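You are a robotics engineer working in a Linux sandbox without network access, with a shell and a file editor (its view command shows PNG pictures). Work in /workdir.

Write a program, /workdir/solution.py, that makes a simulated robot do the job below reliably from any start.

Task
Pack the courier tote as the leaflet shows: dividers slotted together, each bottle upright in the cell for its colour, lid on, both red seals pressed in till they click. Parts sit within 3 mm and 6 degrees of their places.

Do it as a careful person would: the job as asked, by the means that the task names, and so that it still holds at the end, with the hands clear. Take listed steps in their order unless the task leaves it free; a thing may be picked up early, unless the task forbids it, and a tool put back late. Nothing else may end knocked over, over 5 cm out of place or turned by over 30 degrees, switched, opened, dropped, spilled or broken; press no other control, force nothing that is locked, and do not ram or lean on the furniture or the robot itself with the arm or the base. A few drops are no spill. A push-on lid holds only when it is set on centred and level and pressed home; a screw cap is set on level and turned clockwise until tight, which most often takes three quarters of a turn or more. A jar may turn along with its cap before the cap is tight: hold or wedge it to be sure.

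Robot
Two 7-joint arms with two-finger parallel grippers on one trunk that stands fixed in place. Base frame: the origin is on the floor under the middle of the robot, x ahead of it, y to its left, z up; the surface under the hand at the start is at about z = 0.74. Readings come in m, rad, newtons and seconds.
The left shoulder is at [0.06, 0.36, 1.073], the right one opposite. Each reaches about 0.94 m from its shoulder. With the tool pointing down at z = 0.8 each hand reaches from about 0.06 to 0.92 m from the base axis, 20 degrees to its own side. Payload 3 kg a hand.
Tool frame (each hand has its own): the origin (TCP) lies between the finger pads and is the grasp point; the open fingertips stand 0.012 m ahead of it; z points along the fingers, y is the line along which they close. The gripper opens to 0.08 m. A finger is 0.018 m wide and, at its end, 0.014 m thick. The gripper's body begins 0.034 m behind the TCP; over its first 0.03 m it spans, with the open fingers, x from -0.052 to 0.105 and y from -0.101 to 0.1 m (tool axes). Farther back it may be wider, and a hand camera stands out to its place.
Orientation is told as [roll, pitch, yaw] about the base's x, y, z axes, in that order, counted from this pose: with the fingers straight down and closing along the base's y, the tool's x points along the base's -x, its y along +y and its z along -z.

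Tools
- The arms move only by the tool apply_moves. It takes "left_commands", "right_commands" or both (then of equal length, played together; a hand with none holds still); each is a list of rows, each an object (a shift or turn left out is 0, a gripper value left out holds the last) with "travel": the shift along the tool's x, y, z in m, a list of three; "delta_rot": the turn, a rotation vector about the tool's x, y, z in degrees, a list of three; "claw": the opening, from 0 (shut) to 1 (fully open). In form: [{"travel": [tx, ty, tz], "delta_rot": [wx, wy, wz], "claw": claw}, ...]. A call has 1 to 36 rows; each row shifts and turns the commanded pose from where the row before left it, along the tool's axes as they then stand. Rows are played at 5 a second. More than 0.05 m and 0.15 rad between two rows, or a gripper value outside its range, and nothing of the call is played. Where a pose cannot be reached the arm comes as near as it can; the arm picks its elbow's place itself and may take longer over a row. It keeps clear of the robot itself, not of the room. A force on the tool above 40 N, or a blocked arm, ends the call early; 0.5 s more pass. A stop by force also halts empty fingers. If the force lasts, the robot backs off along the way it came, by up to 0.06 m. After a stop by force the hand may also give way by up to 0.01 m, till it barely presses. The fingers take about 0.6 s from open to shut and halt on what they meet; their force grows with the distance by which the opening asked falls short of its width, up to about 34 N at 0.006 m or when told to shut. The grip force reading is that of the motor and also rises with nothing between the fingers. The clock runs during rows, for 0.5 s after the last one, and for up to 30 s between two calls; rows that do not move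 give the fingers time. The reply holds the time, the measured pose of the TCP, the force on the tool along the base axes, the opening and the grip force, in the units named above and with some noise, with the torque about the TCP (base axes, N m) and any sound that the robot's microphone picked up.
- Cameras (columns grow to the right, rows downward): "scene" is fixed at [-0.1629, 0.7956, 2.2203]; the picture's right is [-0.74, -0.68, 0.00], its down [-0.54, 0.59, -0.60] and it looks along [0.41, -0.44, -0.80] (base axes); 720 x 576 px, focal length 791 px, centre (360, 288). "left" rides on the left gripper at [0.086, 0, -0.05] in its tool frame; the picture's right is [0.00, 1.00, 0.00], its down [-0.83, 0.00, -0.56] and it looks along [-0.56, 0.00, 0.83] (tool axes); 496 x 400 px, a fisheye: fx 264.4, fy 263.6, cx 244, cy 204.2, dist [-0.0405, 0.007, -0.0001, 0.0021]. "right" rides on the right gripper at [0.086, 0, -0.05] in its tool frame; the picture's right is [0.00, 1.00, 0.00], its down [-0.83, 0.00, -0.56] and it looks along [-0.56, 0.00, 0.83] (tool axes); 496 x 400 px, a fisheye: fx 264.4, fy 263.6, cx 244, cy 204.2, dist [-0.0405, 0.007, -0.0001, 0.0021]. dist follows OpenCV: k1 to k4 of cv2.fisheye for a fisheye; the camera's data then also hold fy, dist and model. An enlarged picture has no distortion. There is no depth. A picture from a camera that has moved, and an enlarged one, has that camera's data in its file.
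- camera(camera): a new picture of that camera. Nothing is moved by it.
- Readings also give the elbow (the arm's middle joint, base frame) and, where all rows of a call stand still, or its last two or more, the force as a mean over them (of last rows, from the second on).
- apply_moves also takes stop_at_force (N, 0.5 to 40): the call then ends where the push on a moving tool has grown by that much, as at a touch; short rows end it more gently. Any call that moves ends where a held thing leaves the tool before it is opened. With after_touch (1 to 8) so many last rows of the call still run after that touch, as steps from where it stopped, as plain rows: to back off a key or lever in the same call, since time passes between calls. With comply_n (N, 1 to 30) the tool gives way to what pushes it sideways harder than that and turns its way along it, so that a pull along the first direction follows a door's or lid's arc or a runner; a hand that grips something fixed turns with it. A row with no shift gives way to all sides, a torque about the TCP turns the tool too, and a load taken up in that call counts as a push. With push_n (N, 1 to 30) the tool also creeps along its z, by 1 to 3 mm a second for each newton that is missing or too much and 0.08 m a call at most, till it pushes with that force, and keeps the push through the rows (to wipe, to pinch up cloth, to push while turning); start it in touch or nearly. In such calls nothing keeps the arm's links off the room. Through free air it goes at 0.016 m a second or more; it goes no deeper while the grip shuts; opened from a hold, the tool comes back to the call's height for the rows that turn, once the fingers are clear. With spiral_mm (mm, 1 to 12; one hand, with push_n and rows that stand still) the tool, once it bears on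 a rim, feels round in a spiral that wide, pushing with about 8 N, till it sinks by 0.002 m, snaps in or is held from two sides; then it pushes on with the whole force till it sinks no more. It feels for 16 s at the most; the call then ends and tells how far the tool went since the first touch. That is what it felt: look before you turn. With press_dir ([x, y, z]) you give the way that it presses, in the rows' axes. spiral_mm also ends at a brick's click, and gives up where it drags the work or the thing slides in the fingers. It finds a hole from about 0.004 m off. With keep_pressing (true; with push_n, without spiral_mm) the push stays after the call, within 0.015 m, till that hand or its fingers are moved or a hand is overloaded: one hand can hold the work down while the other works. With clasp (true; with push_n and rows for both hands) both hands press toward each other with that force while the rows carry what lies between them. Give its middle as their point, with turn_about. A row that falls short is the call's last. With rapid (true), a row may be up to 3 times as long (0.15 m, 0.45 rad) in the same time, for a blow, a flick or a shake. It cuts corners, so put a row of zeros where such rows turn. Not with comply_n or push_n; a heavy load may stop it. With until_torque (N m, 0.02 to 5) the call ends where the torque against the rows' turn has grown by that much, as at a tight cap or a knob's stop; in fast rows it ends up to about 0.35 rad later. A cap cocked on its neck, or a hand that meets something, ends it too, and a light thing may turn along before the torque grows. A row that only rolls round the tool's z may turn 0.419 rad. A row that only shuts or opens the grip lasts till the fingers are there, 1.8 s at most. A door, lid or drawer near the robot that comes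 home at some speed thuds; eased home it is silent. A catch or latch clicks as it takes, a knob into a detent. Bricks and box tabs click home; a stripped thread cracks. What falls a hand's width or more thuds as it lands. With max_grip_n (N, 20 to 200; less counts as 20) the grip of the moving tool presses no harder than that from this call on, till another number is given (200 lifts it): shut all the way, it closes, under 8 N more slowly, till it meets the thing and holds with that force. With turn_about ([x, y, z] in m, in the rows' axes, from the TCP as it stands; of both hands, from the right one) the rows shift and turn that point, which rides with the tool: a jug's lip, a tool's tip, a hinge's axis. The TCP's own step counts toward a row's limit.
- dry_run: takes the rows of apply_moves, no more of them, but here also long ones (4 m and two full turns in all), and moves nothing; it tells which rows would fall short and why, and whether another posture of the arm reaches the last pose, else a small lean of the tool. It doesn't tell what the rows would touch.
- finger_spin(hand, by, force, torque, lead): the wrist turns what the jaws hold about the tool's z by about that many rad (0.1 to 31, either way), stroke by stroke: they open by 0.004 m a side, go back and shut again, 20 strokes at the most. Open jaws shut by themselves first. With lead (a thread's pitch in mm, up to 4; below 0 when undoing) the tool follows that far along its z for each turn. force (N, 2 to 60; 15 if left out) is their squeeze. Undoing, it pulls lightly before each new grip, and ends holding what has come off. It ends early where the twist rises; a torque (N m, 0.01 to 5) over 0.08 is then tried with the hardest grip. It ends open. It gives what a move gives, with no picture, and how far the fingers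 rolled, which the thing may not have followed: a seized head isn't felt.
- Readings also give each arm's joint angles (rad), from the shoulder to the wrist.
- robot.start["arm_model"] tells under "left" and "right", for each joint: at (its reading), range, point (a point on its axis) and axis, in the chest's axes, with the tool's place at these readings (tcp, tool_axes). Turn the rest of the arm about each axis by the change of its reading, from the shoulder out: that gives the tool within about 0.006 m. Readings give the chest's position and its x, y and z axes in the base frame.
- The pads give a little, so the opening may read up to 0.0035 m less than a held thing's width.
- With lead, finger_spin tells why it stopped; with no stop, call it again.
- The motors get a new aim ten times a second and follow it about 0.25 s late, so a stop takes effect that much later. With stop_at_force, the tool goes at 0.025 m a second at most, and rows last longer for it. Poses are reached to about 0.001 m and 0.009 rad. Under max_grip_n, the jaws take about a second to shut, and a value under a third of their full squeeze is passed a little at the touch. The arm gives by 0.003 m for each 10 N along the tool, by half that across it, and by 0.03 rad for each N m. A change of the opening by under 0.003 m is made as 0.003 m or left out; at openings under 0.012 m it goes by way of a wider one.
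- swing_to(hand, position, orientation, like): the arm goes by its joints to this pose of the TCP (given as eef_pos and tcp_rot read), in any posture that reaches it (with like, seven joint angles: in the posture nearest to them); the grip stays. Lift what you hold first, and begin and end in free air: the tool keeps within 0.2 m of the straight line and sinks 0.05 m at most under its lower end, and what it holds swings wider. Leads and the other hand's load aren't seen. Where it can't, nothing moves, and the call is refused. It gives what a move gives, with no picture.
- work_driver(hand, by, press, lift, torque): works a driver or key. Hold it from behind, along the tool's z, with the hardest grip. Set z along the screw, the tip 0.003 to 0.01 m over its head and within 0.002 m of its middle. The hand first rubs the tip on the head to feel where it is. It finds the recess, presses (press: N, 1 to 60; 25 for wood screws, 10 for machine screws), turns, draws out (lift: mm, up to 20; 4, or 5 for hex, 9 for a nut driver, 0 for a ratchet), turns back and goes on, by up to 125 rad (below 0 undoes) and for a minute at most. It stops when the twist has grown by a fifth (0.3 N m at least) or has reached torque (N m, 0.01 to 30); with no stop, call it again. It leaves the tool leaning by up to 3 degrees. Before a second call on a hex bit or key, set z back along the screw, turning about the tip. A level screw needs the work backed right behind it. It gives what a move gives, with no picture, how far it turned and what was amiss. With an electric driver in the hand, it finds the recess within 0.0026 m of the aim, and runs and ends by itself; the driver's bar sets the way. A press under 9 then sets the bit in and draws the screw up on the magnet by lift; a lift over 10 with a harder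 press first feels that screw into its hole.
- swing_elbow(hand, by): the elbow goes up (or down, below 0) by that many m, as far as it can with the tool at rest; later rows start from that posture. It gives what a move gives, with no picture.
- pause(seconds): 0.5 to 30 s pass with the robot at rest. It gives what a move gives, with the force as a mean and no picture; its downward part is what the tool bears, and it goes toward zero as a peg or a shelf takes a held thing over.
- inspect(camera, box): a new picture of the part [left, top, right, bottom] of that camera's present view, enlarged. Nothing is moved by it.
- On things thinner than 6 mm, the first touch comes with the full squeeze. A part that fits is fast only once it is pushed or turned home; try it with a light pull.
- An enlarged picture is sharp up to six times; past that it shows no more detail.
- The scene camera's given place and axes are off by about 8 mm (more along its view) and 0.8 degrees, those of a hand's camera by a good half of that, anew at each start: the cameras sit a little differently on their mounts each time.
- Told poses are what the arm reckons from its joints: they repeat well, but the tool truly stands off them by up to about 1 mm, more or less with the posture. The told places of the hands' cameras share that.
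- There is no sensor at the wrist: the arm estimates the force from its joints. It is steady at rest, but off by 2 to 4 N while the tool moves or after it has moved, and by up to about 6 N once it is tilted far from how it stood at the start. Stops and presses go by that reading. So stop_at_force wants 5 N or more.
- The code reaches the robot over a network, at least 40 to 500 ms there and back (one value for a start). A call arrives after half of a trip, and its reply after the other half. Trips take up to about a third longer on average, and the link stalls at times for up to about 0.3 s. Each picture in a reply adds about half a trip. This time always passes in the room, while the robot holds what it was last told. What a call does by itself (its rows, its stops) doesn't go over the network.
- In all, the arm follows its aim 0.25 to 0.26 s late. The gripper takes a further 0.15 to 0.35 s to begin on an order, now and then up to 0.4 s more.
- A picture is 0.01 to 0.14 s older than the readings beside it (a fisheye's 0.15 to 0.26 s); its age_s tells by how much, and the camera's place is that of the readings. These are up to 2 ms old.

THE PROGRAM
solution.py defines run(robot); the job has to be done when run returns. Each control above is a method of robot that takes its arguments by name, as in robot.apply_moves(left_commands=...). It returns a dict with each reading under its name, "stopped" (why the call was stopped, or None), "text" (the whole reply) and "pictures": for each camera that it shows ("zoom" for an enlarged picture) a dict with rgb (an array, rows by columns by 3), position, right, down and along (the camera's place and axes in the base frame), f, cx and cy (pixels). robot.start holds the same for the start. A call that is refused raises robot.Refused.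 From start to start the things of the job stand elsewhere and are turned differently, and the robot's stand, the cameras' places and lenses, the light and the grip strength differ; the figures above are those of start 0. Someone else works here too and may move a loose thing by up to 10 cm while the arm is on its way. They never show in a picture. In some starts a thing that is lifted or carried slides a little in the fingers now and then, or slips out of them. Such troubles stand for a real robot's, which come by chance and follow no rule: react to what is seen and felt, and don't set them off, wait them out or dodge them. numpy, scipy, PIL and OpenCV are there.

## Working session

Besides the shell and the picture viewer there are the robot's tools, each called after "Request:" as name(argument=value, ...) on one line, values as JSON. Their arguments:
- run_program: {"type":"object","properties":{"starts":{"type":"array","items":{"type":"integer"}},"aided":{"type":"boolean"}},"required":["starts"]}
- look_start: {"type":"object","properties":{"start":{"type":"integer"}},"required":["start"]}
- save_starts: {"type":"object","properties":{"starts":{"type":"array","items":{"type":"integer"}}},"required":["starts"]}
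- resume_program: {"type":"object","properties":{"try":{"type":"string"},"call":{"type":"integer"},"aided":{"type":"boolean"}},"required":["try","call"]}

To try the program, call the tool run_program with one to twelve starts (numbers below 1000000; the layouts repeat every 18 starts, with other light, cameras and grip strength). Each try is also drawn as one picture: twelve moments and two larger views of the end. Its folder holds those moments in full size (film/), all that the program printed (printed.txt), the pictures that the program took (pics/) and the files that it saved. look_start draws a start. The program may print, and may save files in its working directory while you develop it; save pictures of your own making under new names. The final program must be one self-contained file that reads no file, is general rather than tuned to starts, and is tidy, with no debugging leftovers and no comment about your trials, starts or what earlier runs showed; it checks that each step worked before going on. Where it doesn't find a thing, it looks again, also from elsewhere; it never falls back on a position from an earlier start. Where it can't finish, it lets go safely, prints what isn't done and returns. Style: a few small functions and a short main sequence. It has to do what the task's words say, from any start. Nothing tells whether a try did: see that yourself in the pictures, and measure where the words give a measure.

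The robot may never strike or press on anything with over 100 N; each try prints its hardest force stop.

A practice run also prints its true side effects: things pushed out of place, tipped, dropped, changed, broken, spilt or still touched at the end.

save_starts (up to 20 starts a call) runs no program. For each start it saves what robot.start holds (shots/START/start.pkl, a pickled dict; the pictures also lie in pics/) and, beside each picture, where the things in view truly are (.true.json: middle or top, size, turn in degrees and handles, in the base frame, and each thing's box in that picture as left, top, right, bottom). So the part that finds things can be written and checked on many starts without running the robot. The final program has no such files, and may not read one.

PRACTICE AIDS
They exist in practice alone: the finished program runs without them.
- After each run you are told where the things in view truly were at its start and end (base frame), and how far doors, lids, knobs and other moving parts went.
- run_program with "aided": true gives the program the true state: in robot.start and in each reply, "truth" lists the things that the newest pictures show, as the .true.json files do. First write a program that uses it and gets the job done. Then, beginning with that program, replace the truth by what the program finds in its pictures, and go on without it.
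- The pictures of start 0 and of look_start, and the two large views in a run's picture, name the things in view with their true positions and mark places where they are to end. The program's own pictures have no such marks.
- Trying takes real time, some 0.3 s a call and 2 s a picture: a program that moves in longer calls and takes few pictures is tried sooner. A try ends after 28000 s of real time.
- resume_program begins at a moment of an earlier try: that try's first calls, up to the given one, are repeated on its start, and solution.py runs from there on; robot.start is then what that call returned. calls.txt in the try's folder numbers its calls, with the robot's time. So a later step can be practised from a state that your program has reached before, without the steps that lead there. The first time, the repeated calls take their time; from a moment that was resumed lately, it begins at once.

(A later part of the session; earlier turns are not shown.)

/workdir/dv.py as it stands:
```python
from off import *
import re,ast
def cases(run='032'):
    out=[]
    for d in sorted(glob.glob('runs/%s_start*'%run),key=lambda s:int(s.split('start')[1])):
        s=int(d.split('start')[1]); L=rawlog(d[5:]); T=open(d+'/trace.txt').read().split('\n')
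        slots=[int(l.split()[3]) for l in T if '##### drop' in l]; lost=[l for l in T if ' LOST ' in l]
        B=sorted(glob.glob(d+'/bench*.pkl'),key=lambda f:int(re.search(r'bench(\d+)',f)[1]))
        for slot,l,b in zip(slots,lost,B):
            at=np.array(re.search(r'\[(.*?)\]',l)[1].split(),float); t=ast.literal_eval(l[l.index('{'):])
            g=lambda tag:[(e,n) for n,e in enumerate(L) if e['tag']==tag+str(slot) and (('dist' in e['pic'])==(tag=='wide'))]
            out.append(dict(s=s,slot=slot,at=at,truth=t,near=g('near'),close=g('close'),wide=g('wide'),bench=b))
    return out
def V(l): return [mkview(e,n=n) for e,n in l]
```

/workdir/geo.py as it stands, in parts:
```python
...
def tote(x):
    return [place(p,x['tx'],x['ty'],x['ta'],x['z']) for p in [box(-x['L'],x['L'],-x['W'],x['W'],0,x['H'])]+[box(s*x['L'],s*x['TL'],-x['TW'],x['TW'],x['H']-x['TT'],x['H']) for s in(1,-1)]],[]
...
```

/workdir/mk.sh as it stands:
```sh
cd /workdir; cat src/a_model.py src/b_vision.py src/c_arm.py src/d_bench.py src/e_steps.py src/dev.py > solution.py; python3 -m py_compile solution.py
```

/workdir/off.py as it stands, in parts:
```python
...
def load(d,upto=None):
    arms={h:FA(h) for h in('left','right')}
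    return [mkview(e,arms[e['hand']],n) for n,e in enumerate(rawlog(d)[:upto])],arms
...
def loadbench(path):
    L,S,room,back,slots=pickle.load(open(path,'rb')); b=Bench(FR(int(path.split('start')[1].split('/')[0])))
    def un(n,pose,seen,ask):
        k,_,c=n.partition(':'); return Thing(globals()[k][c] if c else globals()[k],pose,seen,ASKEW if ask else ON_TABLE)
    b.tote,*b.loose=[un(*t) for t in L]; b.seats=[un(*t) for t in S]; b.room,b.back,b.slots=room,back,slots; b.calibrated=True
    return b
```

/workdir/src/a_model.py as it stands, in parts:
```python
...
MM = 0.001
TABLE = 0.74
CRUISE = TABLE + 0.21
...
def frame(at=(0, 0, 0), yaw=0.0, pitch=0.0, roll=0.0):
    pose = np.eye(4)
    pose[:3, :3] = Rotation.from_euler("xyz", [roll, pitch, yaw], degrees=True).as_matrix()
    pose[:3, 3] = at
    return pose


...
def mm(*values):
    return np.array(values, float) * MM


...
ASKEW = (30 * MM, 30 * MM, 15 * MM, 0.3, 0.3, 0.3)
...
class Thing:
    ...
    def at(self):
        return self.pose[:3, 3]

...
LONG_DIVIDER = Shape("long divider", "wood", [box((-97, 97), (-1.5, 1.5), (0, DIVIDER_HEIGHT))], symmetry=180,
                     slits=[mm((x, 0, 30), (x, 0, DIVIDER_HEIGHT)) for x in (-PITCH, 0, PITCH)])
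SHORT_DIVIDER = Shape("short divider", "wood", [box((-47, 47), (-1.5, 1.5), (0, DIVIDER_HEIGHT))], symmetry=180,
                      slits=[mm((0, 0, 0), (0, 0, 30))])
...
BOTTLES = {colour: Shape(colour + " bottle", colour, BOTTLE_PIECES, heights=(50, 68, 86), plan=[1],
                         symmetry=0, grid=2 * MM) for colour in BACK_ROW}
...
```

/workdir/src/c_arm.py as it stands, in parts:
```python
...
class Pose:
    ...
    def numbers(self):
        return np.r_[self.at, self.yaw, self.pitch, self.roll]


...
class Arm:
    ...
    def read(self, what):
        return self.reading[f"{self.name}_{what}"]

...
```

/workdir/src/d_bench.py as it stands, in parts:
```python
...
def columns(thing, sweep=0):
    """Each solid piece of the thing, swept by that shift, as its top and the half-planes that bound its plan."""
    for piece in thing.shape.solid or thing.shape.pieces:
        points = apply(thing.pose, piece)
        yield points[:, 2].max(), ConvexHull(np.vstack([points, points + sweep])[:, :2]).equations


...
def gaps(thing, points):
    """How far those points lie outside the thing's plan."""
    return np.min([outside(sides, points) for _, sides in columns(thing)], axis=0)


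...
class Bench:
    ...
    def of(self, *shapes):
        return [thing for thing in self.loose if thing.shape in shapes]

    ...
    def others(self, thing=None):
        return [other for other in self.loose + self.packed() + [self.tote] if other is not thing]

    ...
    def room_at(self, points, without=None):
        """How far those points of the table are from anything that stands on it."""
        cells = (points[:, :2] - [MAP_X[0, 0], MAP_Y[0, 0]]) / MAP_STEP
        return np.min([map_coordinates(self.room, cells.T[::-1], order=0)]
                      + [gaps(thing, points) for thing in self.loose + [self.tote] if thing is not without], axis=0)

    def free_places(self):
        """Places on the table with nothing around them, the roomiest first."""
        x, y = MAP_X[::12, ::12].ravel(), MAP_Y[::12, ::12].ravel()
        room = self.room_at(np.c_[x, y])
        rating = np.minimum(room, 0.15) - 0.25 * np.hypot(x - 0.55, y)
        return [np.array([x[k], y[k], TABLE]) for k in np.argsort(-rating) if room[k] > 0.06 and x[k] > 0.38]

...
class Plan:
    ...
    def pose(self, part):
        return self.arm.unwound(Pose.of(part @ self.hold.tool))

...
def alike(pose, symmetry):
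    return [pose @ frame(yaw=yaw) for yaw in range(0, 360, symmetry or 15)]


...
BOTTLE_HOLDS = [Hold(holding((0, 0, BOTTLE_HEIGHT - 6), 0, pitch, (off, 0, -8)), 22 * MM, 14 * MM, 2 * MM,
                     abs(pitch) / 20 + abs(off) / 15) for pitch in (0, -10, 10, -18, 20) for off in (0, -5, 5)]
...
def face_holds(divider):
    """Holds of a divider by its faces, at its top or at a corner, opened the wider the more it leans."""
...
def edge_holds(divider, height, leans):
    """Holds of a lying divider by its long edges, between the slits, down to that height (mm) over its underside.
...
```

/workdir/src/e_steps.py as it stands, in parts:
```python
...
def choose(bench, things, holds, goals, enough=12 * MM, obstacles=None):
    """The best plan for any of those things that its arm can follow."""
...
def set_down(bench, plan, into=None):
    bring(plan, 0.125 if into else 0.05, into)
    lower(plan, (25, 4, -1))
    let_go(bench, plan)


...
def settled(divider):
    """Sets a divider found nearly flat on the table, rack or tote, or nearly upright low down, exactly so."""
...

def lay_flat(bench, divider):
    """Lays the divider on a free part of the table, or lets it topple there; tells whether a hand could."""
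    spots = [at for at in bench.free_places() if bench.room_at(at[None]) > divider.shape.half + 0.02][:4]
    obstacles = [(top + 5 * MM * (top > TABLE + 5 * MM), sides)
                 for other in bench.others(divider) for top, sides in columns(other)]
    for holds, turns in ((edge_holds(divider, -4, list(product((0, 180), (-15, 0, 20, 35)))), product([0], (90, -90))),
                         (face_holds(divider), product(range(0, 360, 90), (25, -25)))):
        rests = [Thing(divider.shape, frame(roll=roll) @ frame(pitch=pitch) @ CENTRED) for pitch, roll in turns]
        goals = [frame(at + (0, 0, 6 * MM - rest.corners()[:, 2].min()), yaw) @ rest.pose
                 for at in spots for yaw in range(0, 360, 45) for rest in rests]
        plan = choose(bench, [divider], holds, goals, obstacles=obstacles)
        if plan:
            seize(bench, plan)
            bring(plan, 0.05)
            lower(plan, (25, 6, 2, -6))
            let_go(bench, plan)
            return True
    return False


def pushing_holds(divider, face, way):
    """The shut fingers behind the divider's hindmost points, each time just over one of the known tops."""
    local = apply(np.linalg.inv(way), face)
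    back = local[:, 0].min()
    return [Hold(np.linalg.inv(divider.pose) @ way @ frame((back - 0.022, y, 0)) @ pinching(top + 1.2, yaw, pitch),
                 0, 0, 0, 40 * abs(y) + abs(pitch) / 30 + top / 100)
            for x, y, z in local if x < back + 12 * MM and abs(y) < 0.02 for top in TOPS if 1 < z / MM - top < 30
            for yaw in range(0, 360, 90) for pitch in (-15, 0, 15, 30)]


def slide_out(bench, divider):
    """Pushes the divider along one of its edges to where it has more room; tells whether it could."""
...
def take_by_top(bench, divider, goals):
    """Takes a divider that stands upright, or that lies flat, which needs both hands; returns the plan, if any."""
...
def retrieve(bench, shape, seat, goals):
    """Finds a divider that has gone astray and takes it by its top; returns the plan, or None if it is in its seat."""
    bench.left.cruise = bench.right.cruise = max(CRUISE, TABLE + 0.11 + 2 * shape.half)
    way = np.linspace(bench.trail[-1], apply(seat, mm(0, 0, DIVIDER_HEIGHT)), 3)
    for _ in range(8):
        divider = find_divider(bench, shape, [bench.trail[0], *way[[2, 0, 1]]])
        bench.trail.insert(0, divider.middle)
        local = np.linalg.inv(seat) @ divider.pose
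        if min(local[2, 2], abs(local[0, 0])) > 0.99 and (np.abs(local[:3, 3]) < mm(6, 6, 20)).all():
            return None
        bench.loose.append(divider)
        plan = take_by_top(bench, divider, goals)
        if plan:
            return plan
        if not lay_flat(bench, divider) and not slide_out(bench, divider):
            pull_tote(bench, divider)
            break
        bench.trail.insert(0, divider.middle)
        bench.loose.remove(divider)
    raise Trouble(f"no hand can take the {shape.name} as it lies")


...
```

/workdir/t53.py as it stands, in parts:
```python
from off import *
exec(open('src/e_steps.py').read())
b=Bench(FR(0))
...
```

```bash
cd /workdir; python3 - <<'EOF'
p='src/e_steps.py'; s=open(p).read()
i=s.index('def lay_flat'); j=s.index('        rests = [Thing(')
s=s[:i]+'''def lay_flat(bench, divider):
    """Lays the divider on a free part of the table, or lets it topple there; tells whether a hand could."""
    spots = [at for at in bench.free_places() if bench.room_at(at[None]) > divider.shape.half + 0.02][:4]
    doubt = 5 * (divider.spread is ASKEW)
    obstacles = [(top + doubt * MM, sides) for other in bench.others(divider) for top, sides in columns(other)]
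    edges = edge_holds(divider, 1 - doubt, list(product((0, 180), (-15, 0, 20, 35))))
    for holds, turns in ((edges, product([0], (90, -90))), (face_holds(divider), product(range(0, 360, 90), (25, -25)))):
'''+s[j:]
s=s.replace('''def pushing_holds(''','''def clear_around(bench, divider):
    """Sets the bottles that stand close by the divider farther off; tells whether there were any."""
    cleared = False
    for bottle in bench.of(*BOTTLES.values()):
        far = [at for at in bench.free_places() if gaps(divider, at[None])[0] > 0.15][:6]
        plan = gaps(divider, bottle.at[None])[0] < 0.105 and choose(
            bench, [bottle], BOTTLE_HOLDS, [pose for at in far for pose in alike(frame(at), 30)], 4 * MM)
        if plan:
            pick(bench, plan)
            set_down(bench, plan)
            cleared = True
    return cleared


def pushing_holds(''',1)
s=s.replace("        if not lay_flat(bench, divider) and not slide_out(bench, divider):","        if not any(remedy(bench, divider) for remedy in (lay_flat, clear_around, slide_out)):")
open(p,'w').write(s)
EOF
sed -n '/^def hand_over/,/^def clear_around/p' src/e_steps.py
cat > t54.py <<'EOF'
from dv import *
exec(open('src/e_steps.py').read())
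def note(k,*a):
    if k=='plan': last[:]=['plan',a[0].arm.name,a[0].thing.shape.name,'%.2f'%a[0].score,np.round(a[1].numbers()*[1e3,1e3,1e3,1,1,1]).tolist(),np.round(a[2].numbers()*[1e3,1e3,1e3,1,1,1]).tolist()]
last=[]
Arm.can_follow=lambda s,p:True
class Done(Exception): pass
def seize(*a): raise Done
pick=seize
def sweep(plan): last.append(np.round(1000*(plan.goal-plan.start)[:3,3])); raise Done
C=cases(); cache=pickle.load(open('/tmp/t49.pkl','rb'))
for k in range(len(C)):
    c=C[k]; T=c['truth']; shape=LONG_DIVIDER if 'long' in T['name'] else SHORT_DIVIDER
    b=loadbench(c['bench'])
    d=settled(Thing(shape,cache[k].copy(),1,ASKEW)); b.loose.append(d); t0=time.time()
    for a in b.arms: a.cruise=max(CRUISE,TABLE+0.11+2*shape.half)
    print(k,T['name'][:5],'tilt',T['tilt'],T['foot_top_z'],'lean %.2f'%d.pose[2,1],d.spread is ASKEW,end=' ')
    for f in (lambda b,d:take_by_top(b,d,alike(b.tote.pose@frame(mm(0,0,20),90),180)),lay_flat,clear_around,slide_out):
        try: f(b,d)
        except Done: print(f.__name__,*last,end=''); break
    print('    %.0f s'%(time.time()-t0),flush=True)
EOF
python3 t54.py
```

```text
def hand_over(bench, plan, tool):
    """Lets the other hand take the held divider in mid-air, from the side away from the camera; returns its plan."""
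    giver, taker = plan.arm, plan.arm.other
    held = plan.hold.tool
    tool = max(alike(frame(), 180) @ tool, key=lambda tool: held[:3, 0] @ tool[:3, 2] + held[:3, 2] @ tool[:3, 0])
    giver.travel(giver.unwound(Pose(np.array([0.5, 0.04 * giver.side, TABLE + 0.31]), -90 * giver.side, -45)))
    relay = replace(plan, arm=taker, hold=replace(DIVIDER_HOLDS[0], tool=tool))
    goal = relay.pose(giver.tool() @ np.linalg.inv(held))
    if not (taker.move(goal.back(0.08), opening=relay.hold.width + relay.hold.spare)
            or taker.feel(goal.back(8 * MM)) or taker.feel(goal)):
        taker.grip(0)
    note('met', plan, relay, goal)
    kept, freed = (relay, plan) if relay.holds() else (plan, relay)
    freed.arm.grip(freed.hold.width + freed.hold.slack)
    bench.held = bench.plan = kept
    freed.arm.move(freed.arm.pose().back(0.08))
    if kept is plan:
        raise Trouble("the hands missed each other")
    relay.start = Pose(bench.free_places()[0], -45 * taker.side).tool() @ np.linalg.inv(relay.hold.tool)
    relay.start[2, 3] += TABLE - replace(plan.thing, pose=relay.start).corners()[:, 2].min()
    note('released', relay)
    return relay


def lay_flat(bench, divider):
    """Lays the divider on a free part of the table, or lets it topple there; tells whether a hand could."""
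    spots = [at for at in bench.free_places() if bench.room_at(at[None]) > divider.shape.half + 0.02][:4]
    doubt = 5 * (divider.spread is ASKEW)
    obstacles = [(top + doubt * MM, sides) for other in bench.others(divider) for top, sides in columns(other)]
    edges = edge_holds(divider, 1 - doubt, list(product((0, 180), (-15, 0, 20, 35))))
    for holds, turns in ((edges, product([0], (90, -90))), (face_holds(divider), product(range(0, 360, 90), (25, -25)))):
        rests = [Thing(divider.shape, frame(roll=roll) @ frame(pitch=pitch) @ CENTRED) for pitch, roll in turns]
        goals = [frame(at + (0, 0, 6 * MM - rest.corners()[:, 2].min()), yaw) @ rest.pose
                 for at in spots for yaw in range(0, 360, 45) for rest in rests]
        plan = choose(bench, [divider], holds, goals, obstacles=obstacles)
        if plan:
            seize(bench, plan)
            bring(plan, 0.05)
            lower(plan, (25, 6, 2, -6))
            let_go(bench, plan)
            return True
    return False


def clear_around(bench, divider):
0 long  tilt 90 [0.744, 0.842] lean -0.87 True     1 s
1 short tilt 99 [0.74, 0.777] lean -0.96 True lay_flat plan left short divider 3.09 [647.0, 212.0, 761.0, -121.0, -2.0, -8.0] [395.0, -293.0, 756.0, -135.0, -15.0, 0.0]    0 s
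2 short tilt 50 [0.758, 0.799] lean -0.76 True slide_out plan left short divider 3.40 [603.0, 428.0, 779.0, -91.0, 0.0, 0.0] [603.0, 428.0, 779.0, -91.0, 0.0, 0.0] [  -4. -190.    0.]    1 s
3 short tilt 90 [0.74, 0.743] lean 1.00 False     1 s
4 short tilt 0 [0.745, 0.805] lean 0.00 False <lambda> plan right short divider 4.30 [498.0, 246.0, 800.0, 75.0, 0.0, 0.0] [609.0, -39.0, 817.0, 13.0, 0.0, 0.0]    0 s
5 short tilt 120 [0.74, 0.772] lean 0.88 True slide_out plan right short divider 4.01 [472.0, 254.0, 773.0, 165.0, 0.0, 0.0] [472.0, 254.0, 773.0, 165.0, 0.0, 0.0] [-68.  18.   0.]    2 s
6 short tilt 14 [0.813, 0.892] lean -0.09 True lay_flat plan left short divider 4.39 [699.0, 129.0, 880.0, -2.0, 14.0, 5.0] [500.0, -268.0, 798.0, -135.0, 0.0, 25.0]    6 s
7 short tilt 9 [0.74, 0.8] lean 0.16 True     16 s
8 short tilt 50 [0.758, 0.799] lean -0.76 True slide_out plan left short divider 3.42 [644.0, 178.0, 779.0, -90.0, 0.0, 0.0] [644.0, 178.0, 779.0, -90.0, 0.0, 0.0] [ -1. 150.   0.]    1 s
9 short tilt 90 [0.74, 0.743] lean 1.00 False <lambda> plan left short divider 2.81 [586.0, 355.0, 753.0, -94.0, 0.0, 0.0] [586.0, 355.0, 753.0, -94.0, 0.0, 0.0]    0 s
10 short tilt 16 [0.809, 0.892] lean 0.06 True lay_flat plan left short divider 4.38 [561.0, 105.0, 877.0, -8.0, -16.0, 3.0] [404.0, -44.0, 798.0, -45.0, 0.0, 25.0]    7 s
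11 short tilt 120 [0.74, 0.772] lean -0.88 True slide_out plan left short divider 4.05 [562.0, 272.0, 773.0, 0.0, 0.0, -0.0] [562.0, 272.0, 773.0, 0.0, 0.0, -0.0] [-70.  -0.   0.]    1 s
12 short tilt 0 [0.74, 0.8] lean 0.00 False <lambda> plan left short divider 4.40 [538.0, 20.0, 800.0, -104.0, 0.0, 0.0] [510.0, -95.0, 817.0, -107.0, 0.0, 0.0]    0 s
13 short tilt 90 [0.76, 0.763] lean -1.00 False <lambda> plan left short divider 4.15 [606.0, 336.0, 773.0, -95.0, 0.0, 0.0] [606.0, 336.0, 773.0, -95.0, 0.0, 0.0]    0 s
14 short tilt 38 [0.76, 0.82] lean 0.60 True lay_flat plan right short divider 2.71 [552.0, 224.0, 813.0, 121.0, 8.0, -37.0] [378.0, 87.0, 794.0, 45.0, 0.0, -25.0]    1 s
15 short tilt 50 [0.758, 0.799] lean -0.77 True slide_out plan left short divider 3.37 [591.0, 433.0, 779.0, -95.0, 0.0, 0.0] [591.0, 433.0, 779.0, -95.0, 0.0, 0.0] [ -16. -169.    0.]    2 s
16 short tilt 47 [0.74, 0.783] lean -0.76 True     1 s
17 short tilt 50 [0.758, 0.799] lean -0.77 True slide_out plan left short divider 1.32 [629.0, 338.0, 779.0, -79.0, 0.0, 0.0] [629.0, 338.0, 779.0, -79.0, 0.0, 0.0] [-31. 167.   0.]    1 s
```

```bash
cd /workdir; sh mk.sh; cat x_drop2.py >> solution.py
```

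```text
(no output)
```

Request:
run_program(starts=[0,2,4,5,7,9,11,13], aided=true)

```text
start 0: the program ran to its end; ended at 1694 s after 780 calls; force stops 0; side effects: none; picture: runs/036_start0/film.png
truly, at the start (base frame, m): courier tote middle [0.504, 0.057, 0.789], turned 124.0 degrees; long divider middle [0.7, 0.357, 0.775], turned -91.0 degrees; short divider middle [0.568, 0.359, 0.775], turned -91.0 degrees; short divider middle [0.612, 0.358, 0.775], turned -91.0 degrees; short divider middle [0.656, 0.358, 0.775], turned -91.0 degrees; green bottle middle [0.761, -0.162, 0.783], turned -43.0 degrees; green bottle middle [0.687, -0.119, 0.783], turned 79.0 degrees; orange bottle middle [0.46, -0.137, 0.783], turned 110.0 degrees; orange bottle middle [0.611, -0.15, 0.783], turned 118.0 degrees; purple bottle middle [0.537, -0.293, 0.783], turned 177.0 degrees; purple bottle middle [0.681, -0.052, 0.783], turned 117.0 degrees; pink bottle middle [0.645, -0.225, 0.783], turned 145.0 degrees; pink bottle middle [0.538, -0.195, 0.783], turned 147.0 degrees; tote lid middle [0.755, 0.12, 0.753], turned -90.0 degrees; red seal middle [0.742, 0.415, 0.748], turned -89.0 degrees; red seal middle [0.482, 0.365, 0.748], turned 134.0 degrees
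truly, at the end (base frame, m): courier tote middle [0.423, 0.045, 0.789], turned 124.0 degrees; long divider middle [0.423, 0.045, 0.774], turned 124.0 degrees; short divider middle [0.395, 0.086, 0.774], turned -146.0 degrees; short divider middle [0.423, 0.045, 0.774], turned -146.0 degrees; short divider middle [0.451, 0.004, 0.774], turned 34.0 degrees; green bottle middle [0.761, -0.162, 0.783], turned -43.0 degrees; green bottle middle [0.687, -0.119, 0.783], turned 79.0 degrees; orange bottle middle [0.46, -0.137, 0.783], turned 110.0 degrees; orange bottle middle [0.611, -0.15, 0.783], turned 118.0 degrees; purple bottle middle [0.537, -0.293, 0.783], turned 177.0 degrees; purple bottle middle [0.412, -0.275, 0.783], turned 102.0 degrees; pink bottle middle [0.645, -0.225, 0.783], turned 145.0 degrees; pink bottle middle [0.538, -0.195, 0.783], turned 147.0 degrees; tote lid middle [0.755, 0.12, 0.753], turned -90.0 degrees; red seal middle [0.742, 0.415, 0.748], turned -89.0 degrees; red seal middle [0.482, 0.365, 0.748], turned 134.0 degrees
Starting this step over: DROPPED.
Starting this step over: no hand can take the long divider as it lies.
packed 66
Starting this step over: DROPPED.
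packed 22
Starting this step over: DROPPED.
packed -22
Starting this step over: DROPPED.
packed -66
The tote is packed and sealed.
sim 1694 s, cpu 316 s, 780 calls, 227 views

start 2: the program ran to its end; ended at 806 s after 430 calls; force stops 0; side effects: none; picture: runs/036_start2/film.png
truly, at the start (base frame, m): courier tote middle [0.686, 0.077, 0.789], turned 89.0 degrees; long divider middle [0.749, 0.402, 0.775], turned -105.0 degrees; short divider middle [0.622, 0.437, 0.775], turned -105.0 degrees; short divider middle [0.665, 0.426, 0.775], turned -105.0 degrees; short divider middle [0.707, 0.414, 0.775], turned -105.0 degrees; green bottle middle [0.521, 0.029, 0.783], turned -79.0 degrees; green bottle middle [0.649, -0.159, 0.783], turned -69.0 degrees; orange bottle middle [0.548, 0.113, 0.783], turned -112.0 degrees; orange bottle middle [0.662, 0.258, 0.783], turned -56.0 degrees; purple bottle middle [0.83, -0.122, 0.783], turned 3.0 degrees; purple bottle middle [0.813, -0.207, 0.783], turned 17.0 degrees; pink bottle middle [0.471, -0.111, 0.783], turned -18.0 degrees; pink bottle middle [0.562, -0.041, 0.783], turned -151.0 degrees; tote lid middle [0.853, 0.102, 0.753], turned -74.0 degrees; red seal middle [0.87, 0.481, 0.748], turned 29.0 degrees; red seal middle [0.886, 0.323, 0.748], turned 88.0 degrees
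truly, at the end (base frame, m): courier tote middle [0.686, 0.077, 0.789], turned 89.0 degrees; long divider middle [0.686, 0.076, 0.774], turned -91.0 degrees; short divider middle [0.622, 0.437, 0.775], turned -105.0 degrees; short divider middle [0.665, 0.426, 0.775], turned -105.0 degrees; short divider middle [0.682, 0.163, 0.83], turned -61.0 degrees; green bottle middle [0.521, 0.029, 0.783], turned -79.0 degrees; green bottle middle [0.649, -0.159, 0.783], turned -69.0 degrees; orange bottle middle [0.412, 0.01, 0.783], turned -112.0 degrees; orange bottle middle [0.509, -0.229, 0.783], turned 94.0 degrees; purple bottle middle [0.83, -0.122, 0.783], turned 3.0 degrees; purple bottle middle [0.813, -0.207, 0.783], turned 17.0 degrees; pink bottle middle [0.471, -0.111, 0.783], turned -18.0 degrees; pink bottle middle [0.562, -0.041, 0.783], turned -151.0 degrees; tote lid middle [0.853, 0.102, 0.753], turned -74.0 degrees; red seal middle [0.87, 0.481, 0.748], turned 29.0 degrees; red seal middle [0.886, 0.323, 0.748], turned 88.0 degrees
packed 66
Starting this step over: DROPPED.
Starting this step over: no hand can take the short divider as it lies.
Starting this step over: no hand can take the short divider as it lies.
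Starting this step over: no hand can take the short divider as it lies.
Not done: divider, divider, divider
sim 806 s, cpu 159 s, 430 calls, 165 views

start 4: the program ran to its end; ended at 750 s after 388 calls; force stops 0; side effects: none; picture: runs/036_start4/film.png
truly, at the start (base frame, m): courier tote middle [0.535, -0.002, 0.789], turned 69.0 degrees; long divider middle [0.741, 0.245, 0.775], turned -90.0 degrees; short divider middle [0.609, 0.245, 0.775], turned -90.0 degrees; short divider middle [0.653, 0.245, 0.775], turned -90.0 degrees; short divider middle [0.697, 0.245, 0.775], turned -90.0 degrees; green bottle middle [0.722, -0.17, 0.783], turned -106.0 degrees; green bottle middle [0.788, -0.332, 0.783], turned 65.0 degrees; orange bottle middle [0.553, -0.352, 0.783], turned -172.0 degrees; orange bottle middle [0.775, -0.266, 0.783], turned -120.0 degrees; purple bottle middle [0.546, -0.445, 0.783], turned -22.0 degrees; purple bottle middle [0.594, -0.274, 0.783], turned -172.0 degrees; pink bottle middle [0.675, -0.399, 0.783], turned -44.0 degrees; pink bottle middle [0.603, -0.189, 0.783], turned -82.0 degrees; tote lid middle [0.826, -0.029, 0.753], turned -87.0 degrees; red seal middle [0.676, 0.346, 0.748], turned -40.0 degrees; red seal middle [0.68, -0.052, 0.748], turned 5.0 degrees
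truly, at the end (base frame, m): courier tote middle [0.497, -0.01, 0.789], turned 69.0 degrees; long divider middle [0.497, -0.011, 0.774], turned -111.0 degrees; short divider middle [0.608, 0.245, 0.775], turned -90.0 degrees; short divider middle [0.617, 0.183, 0.79], turned -119.0 degrees; short divider middle [0.48, -0.057, 0.774], turned -21.0 degrees; green bottle middle [0.722, -0.17, 0.783], turned -106.0 degrees; green bottle middle [0.788, -0.332, 0.783], turned 65.0 degrees; orange bottle middle [0.553, -0.352, 0.783], turned -172.0 degrees; orange bottle middle [0.775, -0.266, 0.783], turned -120.0 degrees; purple bottle middle [0.546, -0.445, 0.783], turned -22.0 degrees; purple bottle middle [0.594, -0.274, 0.783], turned -172.0 degrees; pink bottle middle [0.675, -0.399, 0.783], turned -44.0 degrees; pink bottle middle [0.603, -0.189, 0.783], turned -82.0 degrees; tote lid middle [0.826, -0.029, 0.753], turned -87.0 degrees; red seal middle [0.676, 0.346, 0.748], turned -40.0 degrees; red seal middle [0.68, -0.052, 0.748], turned 5.0 degrees
packed 66
packed 22
Starting this step over: DROPPED.
Starting this step over: no hand can take the short divider as it lies.
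Starting this step over: no hand can take the short divider as it lies.
Starting this step over: no hand can take the short divider as it lies.
Not done: divider, divider
sim 750 s, cpu 174 s, 388 calls, 138 views

start 5: the program ran to its end; ended at 1021 s after 498 calls; force stops 0; side effects: none; picture: runs/036_start5/film.png
truly, at the start (base frame, m): courier tote middle [0.575, 0.178, 0.789], turned -12.0 degrees; long divider middle [0.805, 0.413, 0.775], turned -90.0 degrees; short divider middle [0.673, 0.414, 0.775], turned -90.0 degrees; short divider middle [0.717, 0.414, 0.775], turned -90.0 degrees; short divider middle [0.761, 0.414, 0.775], turned -90.0 degrees; green bottle middle [0.661, -0.094, 0.783], turned 116.0 degrees; green bottle middle [0.433, -0.201, 0.783], turned -169.0 degrees; orange bottle middle [0.608, -0.023, 0.783], turned 132.0 degrees; orange bottle middle [0.641, -0.187, 0.783], turned -169.0 degrees; purple bottle middle [0.835, -0.223, 0.783], turned 123.0 degrees; purple bottle middle [0.582, -0.234, 0.783], turned 93.0 degrees; pink bottle middle [0.454, -0.017, 0.783], turned -151.0 degrees; pink bottle middle [0.756, -0.14, 0.783], turned -62.0 degrees; tote lid middle [0.783, 0.078, 0.753], turned -93.0 degrees; red seal middle [0.516, 0.331, 0.748], turned 24.0 degrees; red seal middle [0.517, 0.474, 0.748], turned 65.0 degrees
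truly, at the end (base frame, m): courier tote middle [0.512, 0.101, 0.789], turned -11.0 degrees; long divider middle [0.512, 0.101, 0.774], turned -11.0 degrees; short divider middle [0.463, 0.11, 0.774], turned -101.0 degrees; short divider middle [0.511, 0.101, 0.774], turned -101.0 degrees; short divider middle [0.561, 0.091, 0.774], turned -101.0 degrees; green bottle middle [0.661, -0.094, 0.783], turned 116.0 degrees; green bottle middle [0.433, -0.201, 0.783], turned -169.0 degrees; orange bottle middle [0.608, -0.023, 0.783], turned 132.0 degrees; orange bottle middle [0.641, -0.187, 0.783], turned -169.0 degrees; purple bottle middle [0.835, -0.223, 0.783], turned 123.0 degrees; purple bottle middle [0.582, -0.234, 0.783], turned 93.0 degrees; pink bottle middle [0.454, -0.017, 0.783], turned -151.0 degrees; pink bottle middle [0.756, -0.14, 0.783], turned -62.0 degrees; tote lid middle [0.783, 0.078, 0.753], turned -93.0 degrees; red seal middle [0.516, 0.331, 0.748], turned 24.0 degrees; red seal middle [0.517, 0.474, 0.748], turned 65.0 degrees
packed 66
Starting this step over: DROPPED.
Starting this step over: no hand can take the short divider as it lies.
packed 22
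packed -22
Starting this step over: DROPPED.
packed -66
The tote is packed and sealed.
sim 1021 s, cpu 169 s, 498 calls, 148 views

start 7: the program ran to its end; ended at 829 s after 430 calls; force stops 0; side effects: none; picture: runs/036_start7/film.png
truly, at the start (base frame, m): courier tote middle [0.628, 0.002, 0.789], turned -86.0 degrees; long divider middle [0.675, 0.276, 0.775], turned -89.0 degrees; short divider middle [0.543, 0.273, 0.775], turned -89.0 degrees; short divider middle [0.587, 0.274, 0.775], turned -89.0 degrees; short divider middle [0.631, 0.275, 0.775], turned -89.0 degrees; green bottle middle [0.512, -0.15, 0.783], turned 91.0 degrees; green bottle middle [0.425, -0.113, 0.783], turned -95.0 degrees; orange bottle middle [0.678, -0.222, 0.783], turned -83.0 degrees; orange bottle middle [0.442, 0.018, 0.783], turned 90.0 degrees; purple bottle middle [0.603, -0.35, 0.783], turned 177.0 degrees; purple bottle middle [0.504, -0.433, 0.783], turned -103.0 degrees; pink bottle middle [0.453, -0.289, 0.783], turned -106.0 degrees; pink bottle middle [0.531, 0.018, 0.783], turned 3.0 degrees; tote lid middle [0.755, 0.02, 0.753], turned -90.0 degrees; red seal middle [0.757, 0.257, 0.748], turned 134.0 degrees; red seal middle [0.444, 0.158, 0.748], turned -140.0 degrees
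truly, at the end (base frame, m): courier tote middle [0.633, 0.002, 0.789], turned -86.0 degrees; long divider middle [0.633, 0.002, 0.774], turned -86.0 degrees; short divider middle [0.63, 0.052, 0.774], turned 4.0 degrees; short divider middle [0.633, 0.002, 0.774], turned 4.0 degrees; short divider middle [0.636, -0.047, 0.774], turned 3.0 degrees; green bottle middle [0.512, -0.15, 0.783], turned 91.0 degrees; green bottle middle [0.425, -0.113, 0.783], turned -95.0 degrees; orange bottle middle [0.678, -0.222, 0.783], turned -83.0 degrees; orange bottle middle [0.442, 0.018, 0.783], turned 90.0 degrees; purple bottle middle [0.603, -0.35, 0.783], turned 177.0 degrees; purple bottle middle [0.504, -0.433, 0.783], turned -103.0 degrees; pink bottle middle [0.453, -0.289, 0.783], turned -106.0 degrees; pink bottle middle [0.531, 0.018, 0.783], turned 3.0 degrees; tote lid middle [0.755, 0.02, 0.753], turned -90.0 degrees; red seal middle [0.757, 0.257, 0.748], turned 134.0 degrees; red seal middle [0.444, 0.158, 0.748], turned -140.0 degrees
packed 66
packed 22
packed -22
Starting this step over: DROPPED.
Starting this step over: row 1 steps farther than a row can; nothing moved.
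packed -66
The tote is packed and sealed.
sim 829 s, cpu 131 s, 429 calls, 121 views

start 9: the program ran to its end; ended at 796 s after 403 calls; force stops 0; side effects: none; picture: runs/036_start9/film.png
truly, at the start (base frame, m): courier tote middle [0.618, 0.031, 0.789], turned -90.0 degrees; long divider middle [0.58, 0.343, 0.775], turned -53.0 degrees; short divider middle [0.475, 0.264, 0.775], turned -53.0 degrees; short divider middle [0.51, 0.291, 0.775], turned -53.0 degrees; short divider middle [0.545, 0.317, 0.775], turned -53.0 degrees; green bottle middle [0.784, -0.296, 0.783], turned 158.0 degrees; green bottle middle [0.625, -0.208, 0.783], turned 33.0 degrees; orange bottle middle [0.48, -0.023, 0.783], turned 0.0 degrees; orange bottle middle [0.561, -0.283, 0.783], turned 49.0 degrees; purple bottle middle [0.613, -0.358, 0.783], turned -37.0 degrees; purple bottle middle [0.656, -0.28, 0.783], turned -176.0 degrees; pink bottle middle [0.536, -0.156, 0.783], turned 167.0 degrees; pink bottle middle [0.709, -0.21, 0.783], turned 171.0 degrees; tote lid middle [0.757, 0.056, 0.753], turned -89.0 degrees; red seal middle [0.529, 0.109, 0.748], turned -143.0 degrees; red seal middle [0.781, 0.27, 0.748], turned 63.0 degrees
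truly, at the end (base frame, m): courier tote middle [0.618, 0.03, 0.789], turned -90.0 degrees; long divider middle [0.415, -0.278, 0.77], turned 135.0 degrees; short divider middle [0.372, 0.132, 0.775], turned -30.0 degrees; short divider middle [0.394, 0.17, 0.775], turned -30.0 degrees; short divider middle [0.415, 0.207, 0.775], turned -30.0 degrees; green bottle middle [0.784, -0.296, 0.783], turned 158.0 degrees; green bottle middle [0.625, -0.208, 0.783], turned 33.0 degrees; orange bottle middle [0.48, -0.023, 0.783], turned 0.0 degrees; orange bottle middle [0.413, 0.061, 0.783], turned 109.0 degrees; purple bottle middle [0.613, -0.358, 0.783], turned -37.0 degrees; purple bottle middle [0.656, -0.28, 0.783], turned -176.0 degrees; pink bottle middle [0.536, -0.156, 0.783], turned 167.0 degrees; pink bottle middle [0.709, -0.21, 0.783], turned 171.0 degrees; tote lid middle [0.757, 0.056, 0.753], turned -89.0 degrees; red seal middle [0.529, 0.109, 0.748], turned -143.0 degrees; red seal middle [0.781, 0.27, 0.748], turned 63.0 degrees
Starting this step over: DROPPED.
Starting this step over: the hand met something on its way to the long divider.
Starting this step over: the hand met something on its way to the long divider.
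Starting this step over: the divider did not go in.
Not done: divider, divider, divider, divider
sim 796 s, cpu 159 s, 403 calls, 128 views

start 11: the program ran to its end; ended at 1351 s after 698 calls; force stops 1, the hardest at 40 N; side effects: none; picture: runs/036_start11/film.png
truly, at the start (base frame, m): courier tote middle [0.424, -0.002, 0.789], turned -30.0 degrees; long divider middle [0.672, 0.25, 0.775], turned -90.0 degrees; short divider middle [0.54, 0.25, 0.775], turned -90.0 degrees; short divider middle [0.584, 0.25, 0.775], turned -90.0 degrees; short divider middle [0.628, 0.25, 0.775], turned -90.0 degrees; green bottle middle [0.568, -0.193, 0.783], turned 48.0 degrees; green bottle middle [0.61, -0.416, 0.783], turned -7.0 degrees; orange bottle middle [0.629, 0.002, 0.783], turned 92.0 degrees; orange bottle middle [0.775, -0.359, 0.783], turned 165.0 degrees; purple bottle middle [0.761, -0.2, 0.783], turned -129.0 degrees; purple bottle middle [0.673, -0.278, 0.783], turned 63.0 degrees; pink bottle middle [0.401, -0.178, 0.783], turned -98.0 degrees; pink bottle middle [0.489, -0.329, 0.783], turned -44.0 degrees; tote lid middle [0.755, -0.03, 0.753], turned -90.0 degrees; red seal middle [0.704, 0.373, 0.748], turned -109.0 degrees; red seal middle [0.449, 0.196, 0.748], turned 91.0 degrees
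truly, at the end (base frame, m): courier tote middle [0.363, -0.014, 0.789], turned -30.0 degrees; long divider middle [0.363, -0.014, 0.774], turned -30.0 degrees; short divider middle [0.32, 0.012, 0.774], turned 60.0 degrees; short divider middle [0.363, -0.014, 0.774], turned -120.0 degrees; short divider middle [0.406, -0.039, 0.774], turned -120.0 degrees; green bottle middle [0.568, -0.193, 0.783], turned 48.0 degrees; green bottle middle [0.61, -0.416, 0.783], turned -7.0 degrees; orange bottle middle [0.844, 0.301, 0.783], turned -133.0 degrees; orange bottle middle [0.775, -0.359, 0.783], turned 165.0 degrees; purple bottle middle [0.761, -0.2, 0.783], turned -129.0 degrees; purple bottle middle [0.673, -0.278, 0.783], turned 63.0 degrees; pink bottle middle [0.401, -0.178, 0.783], turned -98.0 degrees; pink bottle middle [0.489, -0.329, 0.783], turned -44.0 degrees; tote lid middle [0.755, -0.03, 0.753], turned -90.0 degrees; red seal middle [0.704, 0.373, 0.748], turned -109.0 degrees; red seal middle [0.449, 0.196, 0.748], turned 91.0 degrees
Starting this step over: DROPPED.
Starting this step over: no hand can take the long divider as it lies.
Starting this step over: the hand met something on its way to the long divider.
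packed 66
Starting this step over: DROPPED.
packed 22
packed -22
Starting this step over: DROPPED.
packed -66
The tote is packed and sealed.
sim 1351 s, cpu 278 s, 698 calls, 195 views

start 13: the program ran to its end; ended at 1355 s after 540 calls; force stops 0; side effects: none; picture: runs/036_start13/film.png
truly, at the start (base frame, m): courier tote middle [0.67, 0.102, 0.789], turned -89.0 degrees; long divider middle [0.639, 0.356, 0.775], turned -96.0 degrees; short divider middle [0.508, 0.369, 0.775], turned -96.0 degrees; short divider middle [0.552, 0.365, 0.775], turned -96.0 degrees; short divider middle [0.596, 0.361, 0.775], turned -96.0 degrees; green bottle middle [0.422, -0.025, 0.783], turned 127.0 degrees; green bottle middle [0.458, -0.286, 0.783], turned 123.0 degrees; orange bottle middle [0.531, 0.045, 0.783], turned -12.0 degrees; orange bottle middle [0.58, -0.297, 0.783], turned -170.0 degrees; purple bottle middle [0.821, -0.15, 0.783], turned -56.0 degrees; purple bottle middle [0.677, -0.248, 0.783], turned -121.0 degrees; pink bottle middle [0.675, -0.145, 0.783], turned 99.0 degrees; pink bottle middle [0.493, -0.09, 0.783], turned -14.0 degrees; tote lid middle [0.806, 0.126, 0.753], turned -83.0 degrees; red seal middle [0.578, 0.18, 0.748], turned -152.0 degrees; red seal middle [0.587, 0.511, 0.748], turned -158.0 degrees
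truly, at the end (base frame, m): courier tote middle [0.67, 0.102, 0.789], turned -89.0 degrees; long divider middle [0.651, 0.272, 0.833], turned -94.0 degrees; short divider middle [0.508, 0.369, 0.775], turned -96.0 degrees; short divider middle [0.552, 0.365, 0.775], turned -96.0 degrees; short divider middle [0.596, 0.361, 0.775], turned -96.0 degrees; green bottle middle [0.422, -0.025, 0.783], turned 127.0 degrees; green bottle middle [0.458, -0.286, 0.783], turned 123.0 degrees; orange bottle middle [0.531, 0.045, 0.783], turned -12.0 degrees; orange bottle middle [0.58, -0.297, 0.783], turned -170.0 degrees; purple bottle middle [0.821, -0.15, 0.783], turned -56.0 degrees; purple bottle middle [0.677, -0.248, 0.783], turned -121.0 degrees; pink bottle middle [0.675, -0.145, 0.783], turned 99.0 degrees; pink bottle middle [0.493, -0.09, 0.783], turned -14.0 degrees; tote lid middle [0.806, 0.126, 0.753], turned -83.0 degrees; red seal middle [0.578, 0.18, 0.748], turned -152.0 degrees; red seal middle [0.587, 0.511, 0.748], turned -158.0 degrees
Starting this step over: DROPPED.
Starting this step over: the long divider is not to be seen.
Starting this step over: the long divider is not to be seen.
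Starting this step over: the long divider is not to be seen.
Not done: divider, divider, divider, divider
sim 1355 s, cpu 556 s, 540 calls, 202 views
```

```bash
cd /workdir; cat > tr.sh <<'EOF'
awk '/##### drop/{p=1} /##### packed/{if(p)print; p=0} p' runs/$1/trace.txt | grep -v -e joints -e '^ *[0-9.]* measure' -e stock -e 'changed by as much' -e swung -e '=====' -e DROPPED -e released -e 'met giver' -e thud | sed -e 's/ divider//g' -e 's/\.0,/,/g' -e 's/\.0\]/]/g' | cut -c1-${2:-190}
EOF
for s in 2 4 9; do echo "=========== $s"; sh tr.sh 036_start$s | head -44; done
```

```text
=========== 2
 174.7 ##### drop short row 7 16
 293.7 sight #56 [691, 111, 780] 0.06 score 0.244 [675.7, 162.6, 833.7] yaw 135.9 tilt 106.2 z [796.7, 870.8] TRUE short [675, 162, 834] yaw -44.0 tilt 106 z [0.797, 0.871]
 328.6 sight #60 [676, 163, 834] 0.06 score 0.361 [675.4, 163.2, 834] yaw 136.1 tilt 106.2 z [797, 871] TRUE short [675, 162, 834] yaw -44.0 tilt 106 z [0.797, 0.871]
 328.6 plan left orange bottle score 4.06 [661.3, 259.4, 829] y60.0 p0.0 r0.0 -> [508, -228, 829] y-150.0 p0.0 r0.0
 360.3 gripped #63 [662.3, 258.7, 829.1] y60.0 p0.5 r0.0 w 20.7 expect [662.2, 258.5, 803.5] top 827.0 TRUE orange bottle [662, 258, 784] yaw -56.0 tilt 0 z [0.74, 0.827]
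 372.2 brought #64 [507.7, -228.4, 879] y-149.9 p0.7 r0.2 w 20.7 expect [508.1, -228.3, 853.4] top 876.9 TRUE orange bottle [508, -229, 834] yaw 94.0 tilt 1 z [0.79, 0.877]
 378.4 lowered off [0.1, 0.3, -0.2] [0.11, 0.17, 0.23] F [-0.5, 0.6, 2]
 381.9 plan left orange bottle score 4.40 [547.9, 114, 829] y-120.0 p0.0 r0.0 -> [412, 12, 829] y-120.0 p0.0 r0.0
 402.7 gripped #67 [548.5, 114.9, 829.1] y-120.0 p0.0 r-0.3 w 20.7 expect [548.2, 114.8, 803.5] top 827.1 TRUE orange bottle [548, 113, 784] yaw -112.0 tilt 0 z [0.74, 0.827]
 410.3 brought #68 [411.9, 12.7, 879.3] y-120.0 p0.0 r-0.2 w 20.7 expect [411.7, 12.5, 853.7] top 877.2 TRUE orange bottle [411, 11, 834] yaw -112.0 tilt 0 z [0.79, 0.877]
 416.9 lowered off [-0.1, 0.6, 0.2] [0.02, -0.11, 0] F [-0.4, 0.8, 3.3]
 445.6 sight #72 [675, 163, 834] 0.06 score 0.363 [682.3, 164.6, 830.1] yaw 118.9 tilt 104.5 z [795.8, 864.4] TRUE short [682, 163, 830] yaw -61.0 tilt 104 z [0.796, 0.865]
 445.6 NOTE no hand can take the short as it lies
 574.3 sight #103 [682, 165, 830] 0.06 score 0.354 [682.3, 164.4, 830.3] yaw 118.9 tilt 104.6 z [796.1, 864.6] TRUE short [682, 163, 830] yaw -61.0 tilt 104 z [0.796, 0.865]
 574.3 NOTE no hand can take the short as it lies
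 701.2 sight #136 [682, 164, 830] 0.06 score 0.352 [682.2, 164.5, 830.8] yaw 119.1 tilt 104.8 z [796.5, 865.1] TRUE short [682, 163, 830] yaw -61.0 tilt 104 z [0.796, 0.865]
 701.2 NOTE no hand can take the short as it lies
=========== 4
 213.8 ##### drop short row 1 11
 324.7 sight #58 [588, 108, 780] 0.06 score 0.222 [616.1, 182.3, 789.6] yaw -119.6 tilt 40.6 z [765, 814.3] TRUE short [617, 183, 790] yaw -119.0 tilt 41 z [0.766, 0.813]
 359.1 sight #62 [616, 182, 790] 0.06 score 0.280 [616.8, 183.5, 790.1] yaw -118.6 tilt 41.1 z [766.4, 813.8] TRUE short [617, 183, 790] yaw -119.0 tilt 41 z [0.766, 0.813]
 393.5 pulled [-0.03939231 -0.00694593  0.        ] [-0.03886486 -0.00701443 -0.0002    ] 0.0029 [1.5, -1.7, -0.9]
 394.8 NOTE no hand can take the short as it lies
 509.0 sight #90 [617, 184, 790] 0.06 score 0.283 [616.8, 183.3, 789.8] yaw -118.4 tilt 41.1 z [765.8, 813.8] TRUE short [617, 183, 790] yaw -119.0 tilt 41 z [0.766, 0.813]
 509.0 NOTE no hand can take the short as it lies
 639.0 sight #114 [617, 183, 790] 0.06 score 0.281 [616.6, 183.4, 789.8] yaw -118.6 tilt 41.0 z [765.7, 813.9] TRUE short [617, 183, 790] yaw -119.0 tilt 41 z [0.766, 0.813]
 639.0 NOTE no hand can take the short as it lies
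=========== 9
 112.4 ##### drop long row 2 4
 183.2 sight #43 [579, 343, 780] 0.06 score 0.161 [573, 335.6, 767.2] yaw 127.1 tilt 89.2 z [753.4, 781] TRUE long [572, 333, 765] yaw -53.0 tilt 90 z [0.758, 0.771]
 183.2 plan left long score 4.15 [587.6, 316.5, 776.7] y-52.9 p-7.0 r-0.8 -> [394.3, -245.7, 754] y-135.0 p0.0 r0.0
 201.0 NOTE the hand met something on its way to the long
 268.3 sight #62 [573, 336, 767] 0.06 score 0.147 [572.7, 335.5, 767.7] yaw 127.5 tilt 90.5 z [753.8, 781.6] TRUE long [572, 333, 765] yaw -53.0 tilt 90 z [0.758, 0.771]
 268.3 plan left long score 2.89 [614, 367.3, 779.2] y-52.4 p0.0 r0.0 -> [614, 367.3, 779.2] y-52.4 p0.0 r0.0
 300.1 shoved [ 0.00111917 -0.00116784  0.0006    ] [0.8, -1.6, 0]
 325.1 sight #66 [390, 195, 768] 0.06 score 0.165 [432, 235, 764.1] yaw 150.3 tilt 89.4 z [755.2, 773] TRUE long [434, 234, 765] yaw -30.0 tilt 90 z [0.758, 0.771]
 361.8 sight #70 [432, 235, 764] 0.06 score 0.144 [431.9, 234.8, 764.3] yaw 150.5 tilt 88.6 z [755.2, 773.4] TRUE long [434, 234, 765] yaw -30.0 tilt 90 z [0.758, 0.771]
 361.8 plan right long score 2.33 [366.5, 272.1, 765.5] y150.5 p4.0 r1.5 -> [487, -372, 754] y-0.0 p0.0 r0.0
 395.0 gripped #71 [366.9, 271.8, 765.1] y150.5 p4.0 r1.8 w 58.9 expect [431.9, 234.8, 764.3] top 773.6 TRUE long [434, 234, 765] yaw -30.0 tilt 90 z [0.758, 0.771]
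 406.2 brought #72 [484.1, -371.7, 802] y0.0 p0.0 r-0.1 w 58.9 expect [409.6, -371.7, 796] top 797.6 TRUE long [408, -372, 796] yaw 180.0 tilt 92 z [0.792, 0.8]
 413.5 lowered off [0.1, 0.6, -1.4] [-0.11, 0.14, -0.23] F [-0.3, -1.4, 2.1]
 440.8 sight #76 [412, -372, 748] 0.06 score 0.163 [407.6, -372.7, 744.7] yaw -0.0 tilt 92.0 z [739.2, 750.3] TRUE long [411, -372, 741] yaw 180.0 tilt 90 z [0.74, 0.743]
 440.8 plan right orange bottle score 4.40 [560.1, -283.5, 829] y0.0 p0.0 r0.0 -> [412, 60, 829] y60.0 p0.0 r0.0
 469.6 gripped #79 [560.2, -283.9, 828.9] y0.2 p0.3 r0.0 w 20.8 expect [560, -283.9, 803.5] top 827.0 TRUE orange bottle [561, -284, 784] yaw 49.0 tilt 0 z [0.74, 0.827]
 478.4 brought #80 [412, 60.3, 878.9] y60.0 p0.1 r0.1 w 20.8 expect [411.9, 60.3, 853.5] top 877.0 TRUE orange bottle [412, 61, 834] yaw 109.0 tilt 1 z [0.79, 0.877]
 484.4 lowered off [0.3, -0.3, -0.3] [-0.01, -0.29, -0.34] F [0.5, 0.4, 1.8]
 513.5 sight #84 [408, -373, 745] 0.06 score 0.154 [407.5, -371.3, 743.6] yaw 179.8 tilt 90.1 z [739, 748.1] TRUE long [411, -372, 741] yaw 180.0 tilt 90 z [0.74, 0.743]
 513.5 plan right long score 0.91 [432.5, -371.4, 753] y179.8 p0.0 r0.0 -> [432.5, -371.4, 753] y179.8 p0.0 r0.0
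 531.9 NOTE the hand met something on its way to the long
 605.1 sight #102 [408, -371, 742] 0.06 score 0.140 [419.4, -303.8, 742.7] yaw 178.0 tilt 89.7 z [739, 746.4] TRUE long [423, -302, 741] yaw 179.0 tilt 90 z [0.74, 0.743]
 640.0 sight #106 [419, -304, 743] 0.06 score 0.145 [419.5, -301.9, 741.8] yaw -1.0 tilt 88.0 z [738.9, 744.6] TRUE long [423, -302, 741] yaw 179.0 tilt 90 z [0.74, 0.743]
 640.0 plan left long score 3.26 [394.5, -301.5, 753] y-1.0 p0.0 r-0.0 -> [394.5, -301.5, 753] y-1.0 p0.0 r-0.0
 671.4 gripped #107 [395, -300.9, 753] y-0.7 p0.4 r-0.1 w 58.8 expect [419.5, -301.2, 741.5] top 743.0 TRUE long [423, -302, 742] yaw 179.0 tilt 90 z [0.74, 0.743]
 721.8 brought #111 [617.2, 30.3, 933.5] y-90.5 p0.0 r-0.1 w 2.6 expect [617.1, 30.3, 906.5] top 936.5 TRUE long [618, 28, 906] yaw 90.0 tilt 0 z [0.876, 0.936]
 726.3 lowered off [0.1, 0.7, 81.1] [-0.15, 0, -0.11] F [1, -2, 0.7]
 726.3 NOTE the did not go in
 734.5 brought #114 [413.3, -277.2, 846.3] y-44.8 p-0.2 r0.3 w 2.6 expect [413.5, -277.2, 819.3] top 849.6 TRUE long [416, -279, 819] yaw 135.0 tilt 0 z [0.789, 0.849]
 740.2 lowered off [-0.1, -0.1, 0.6] [0.19, -0.11, -0.11] F [1.6, -2.2, 3.5]
```

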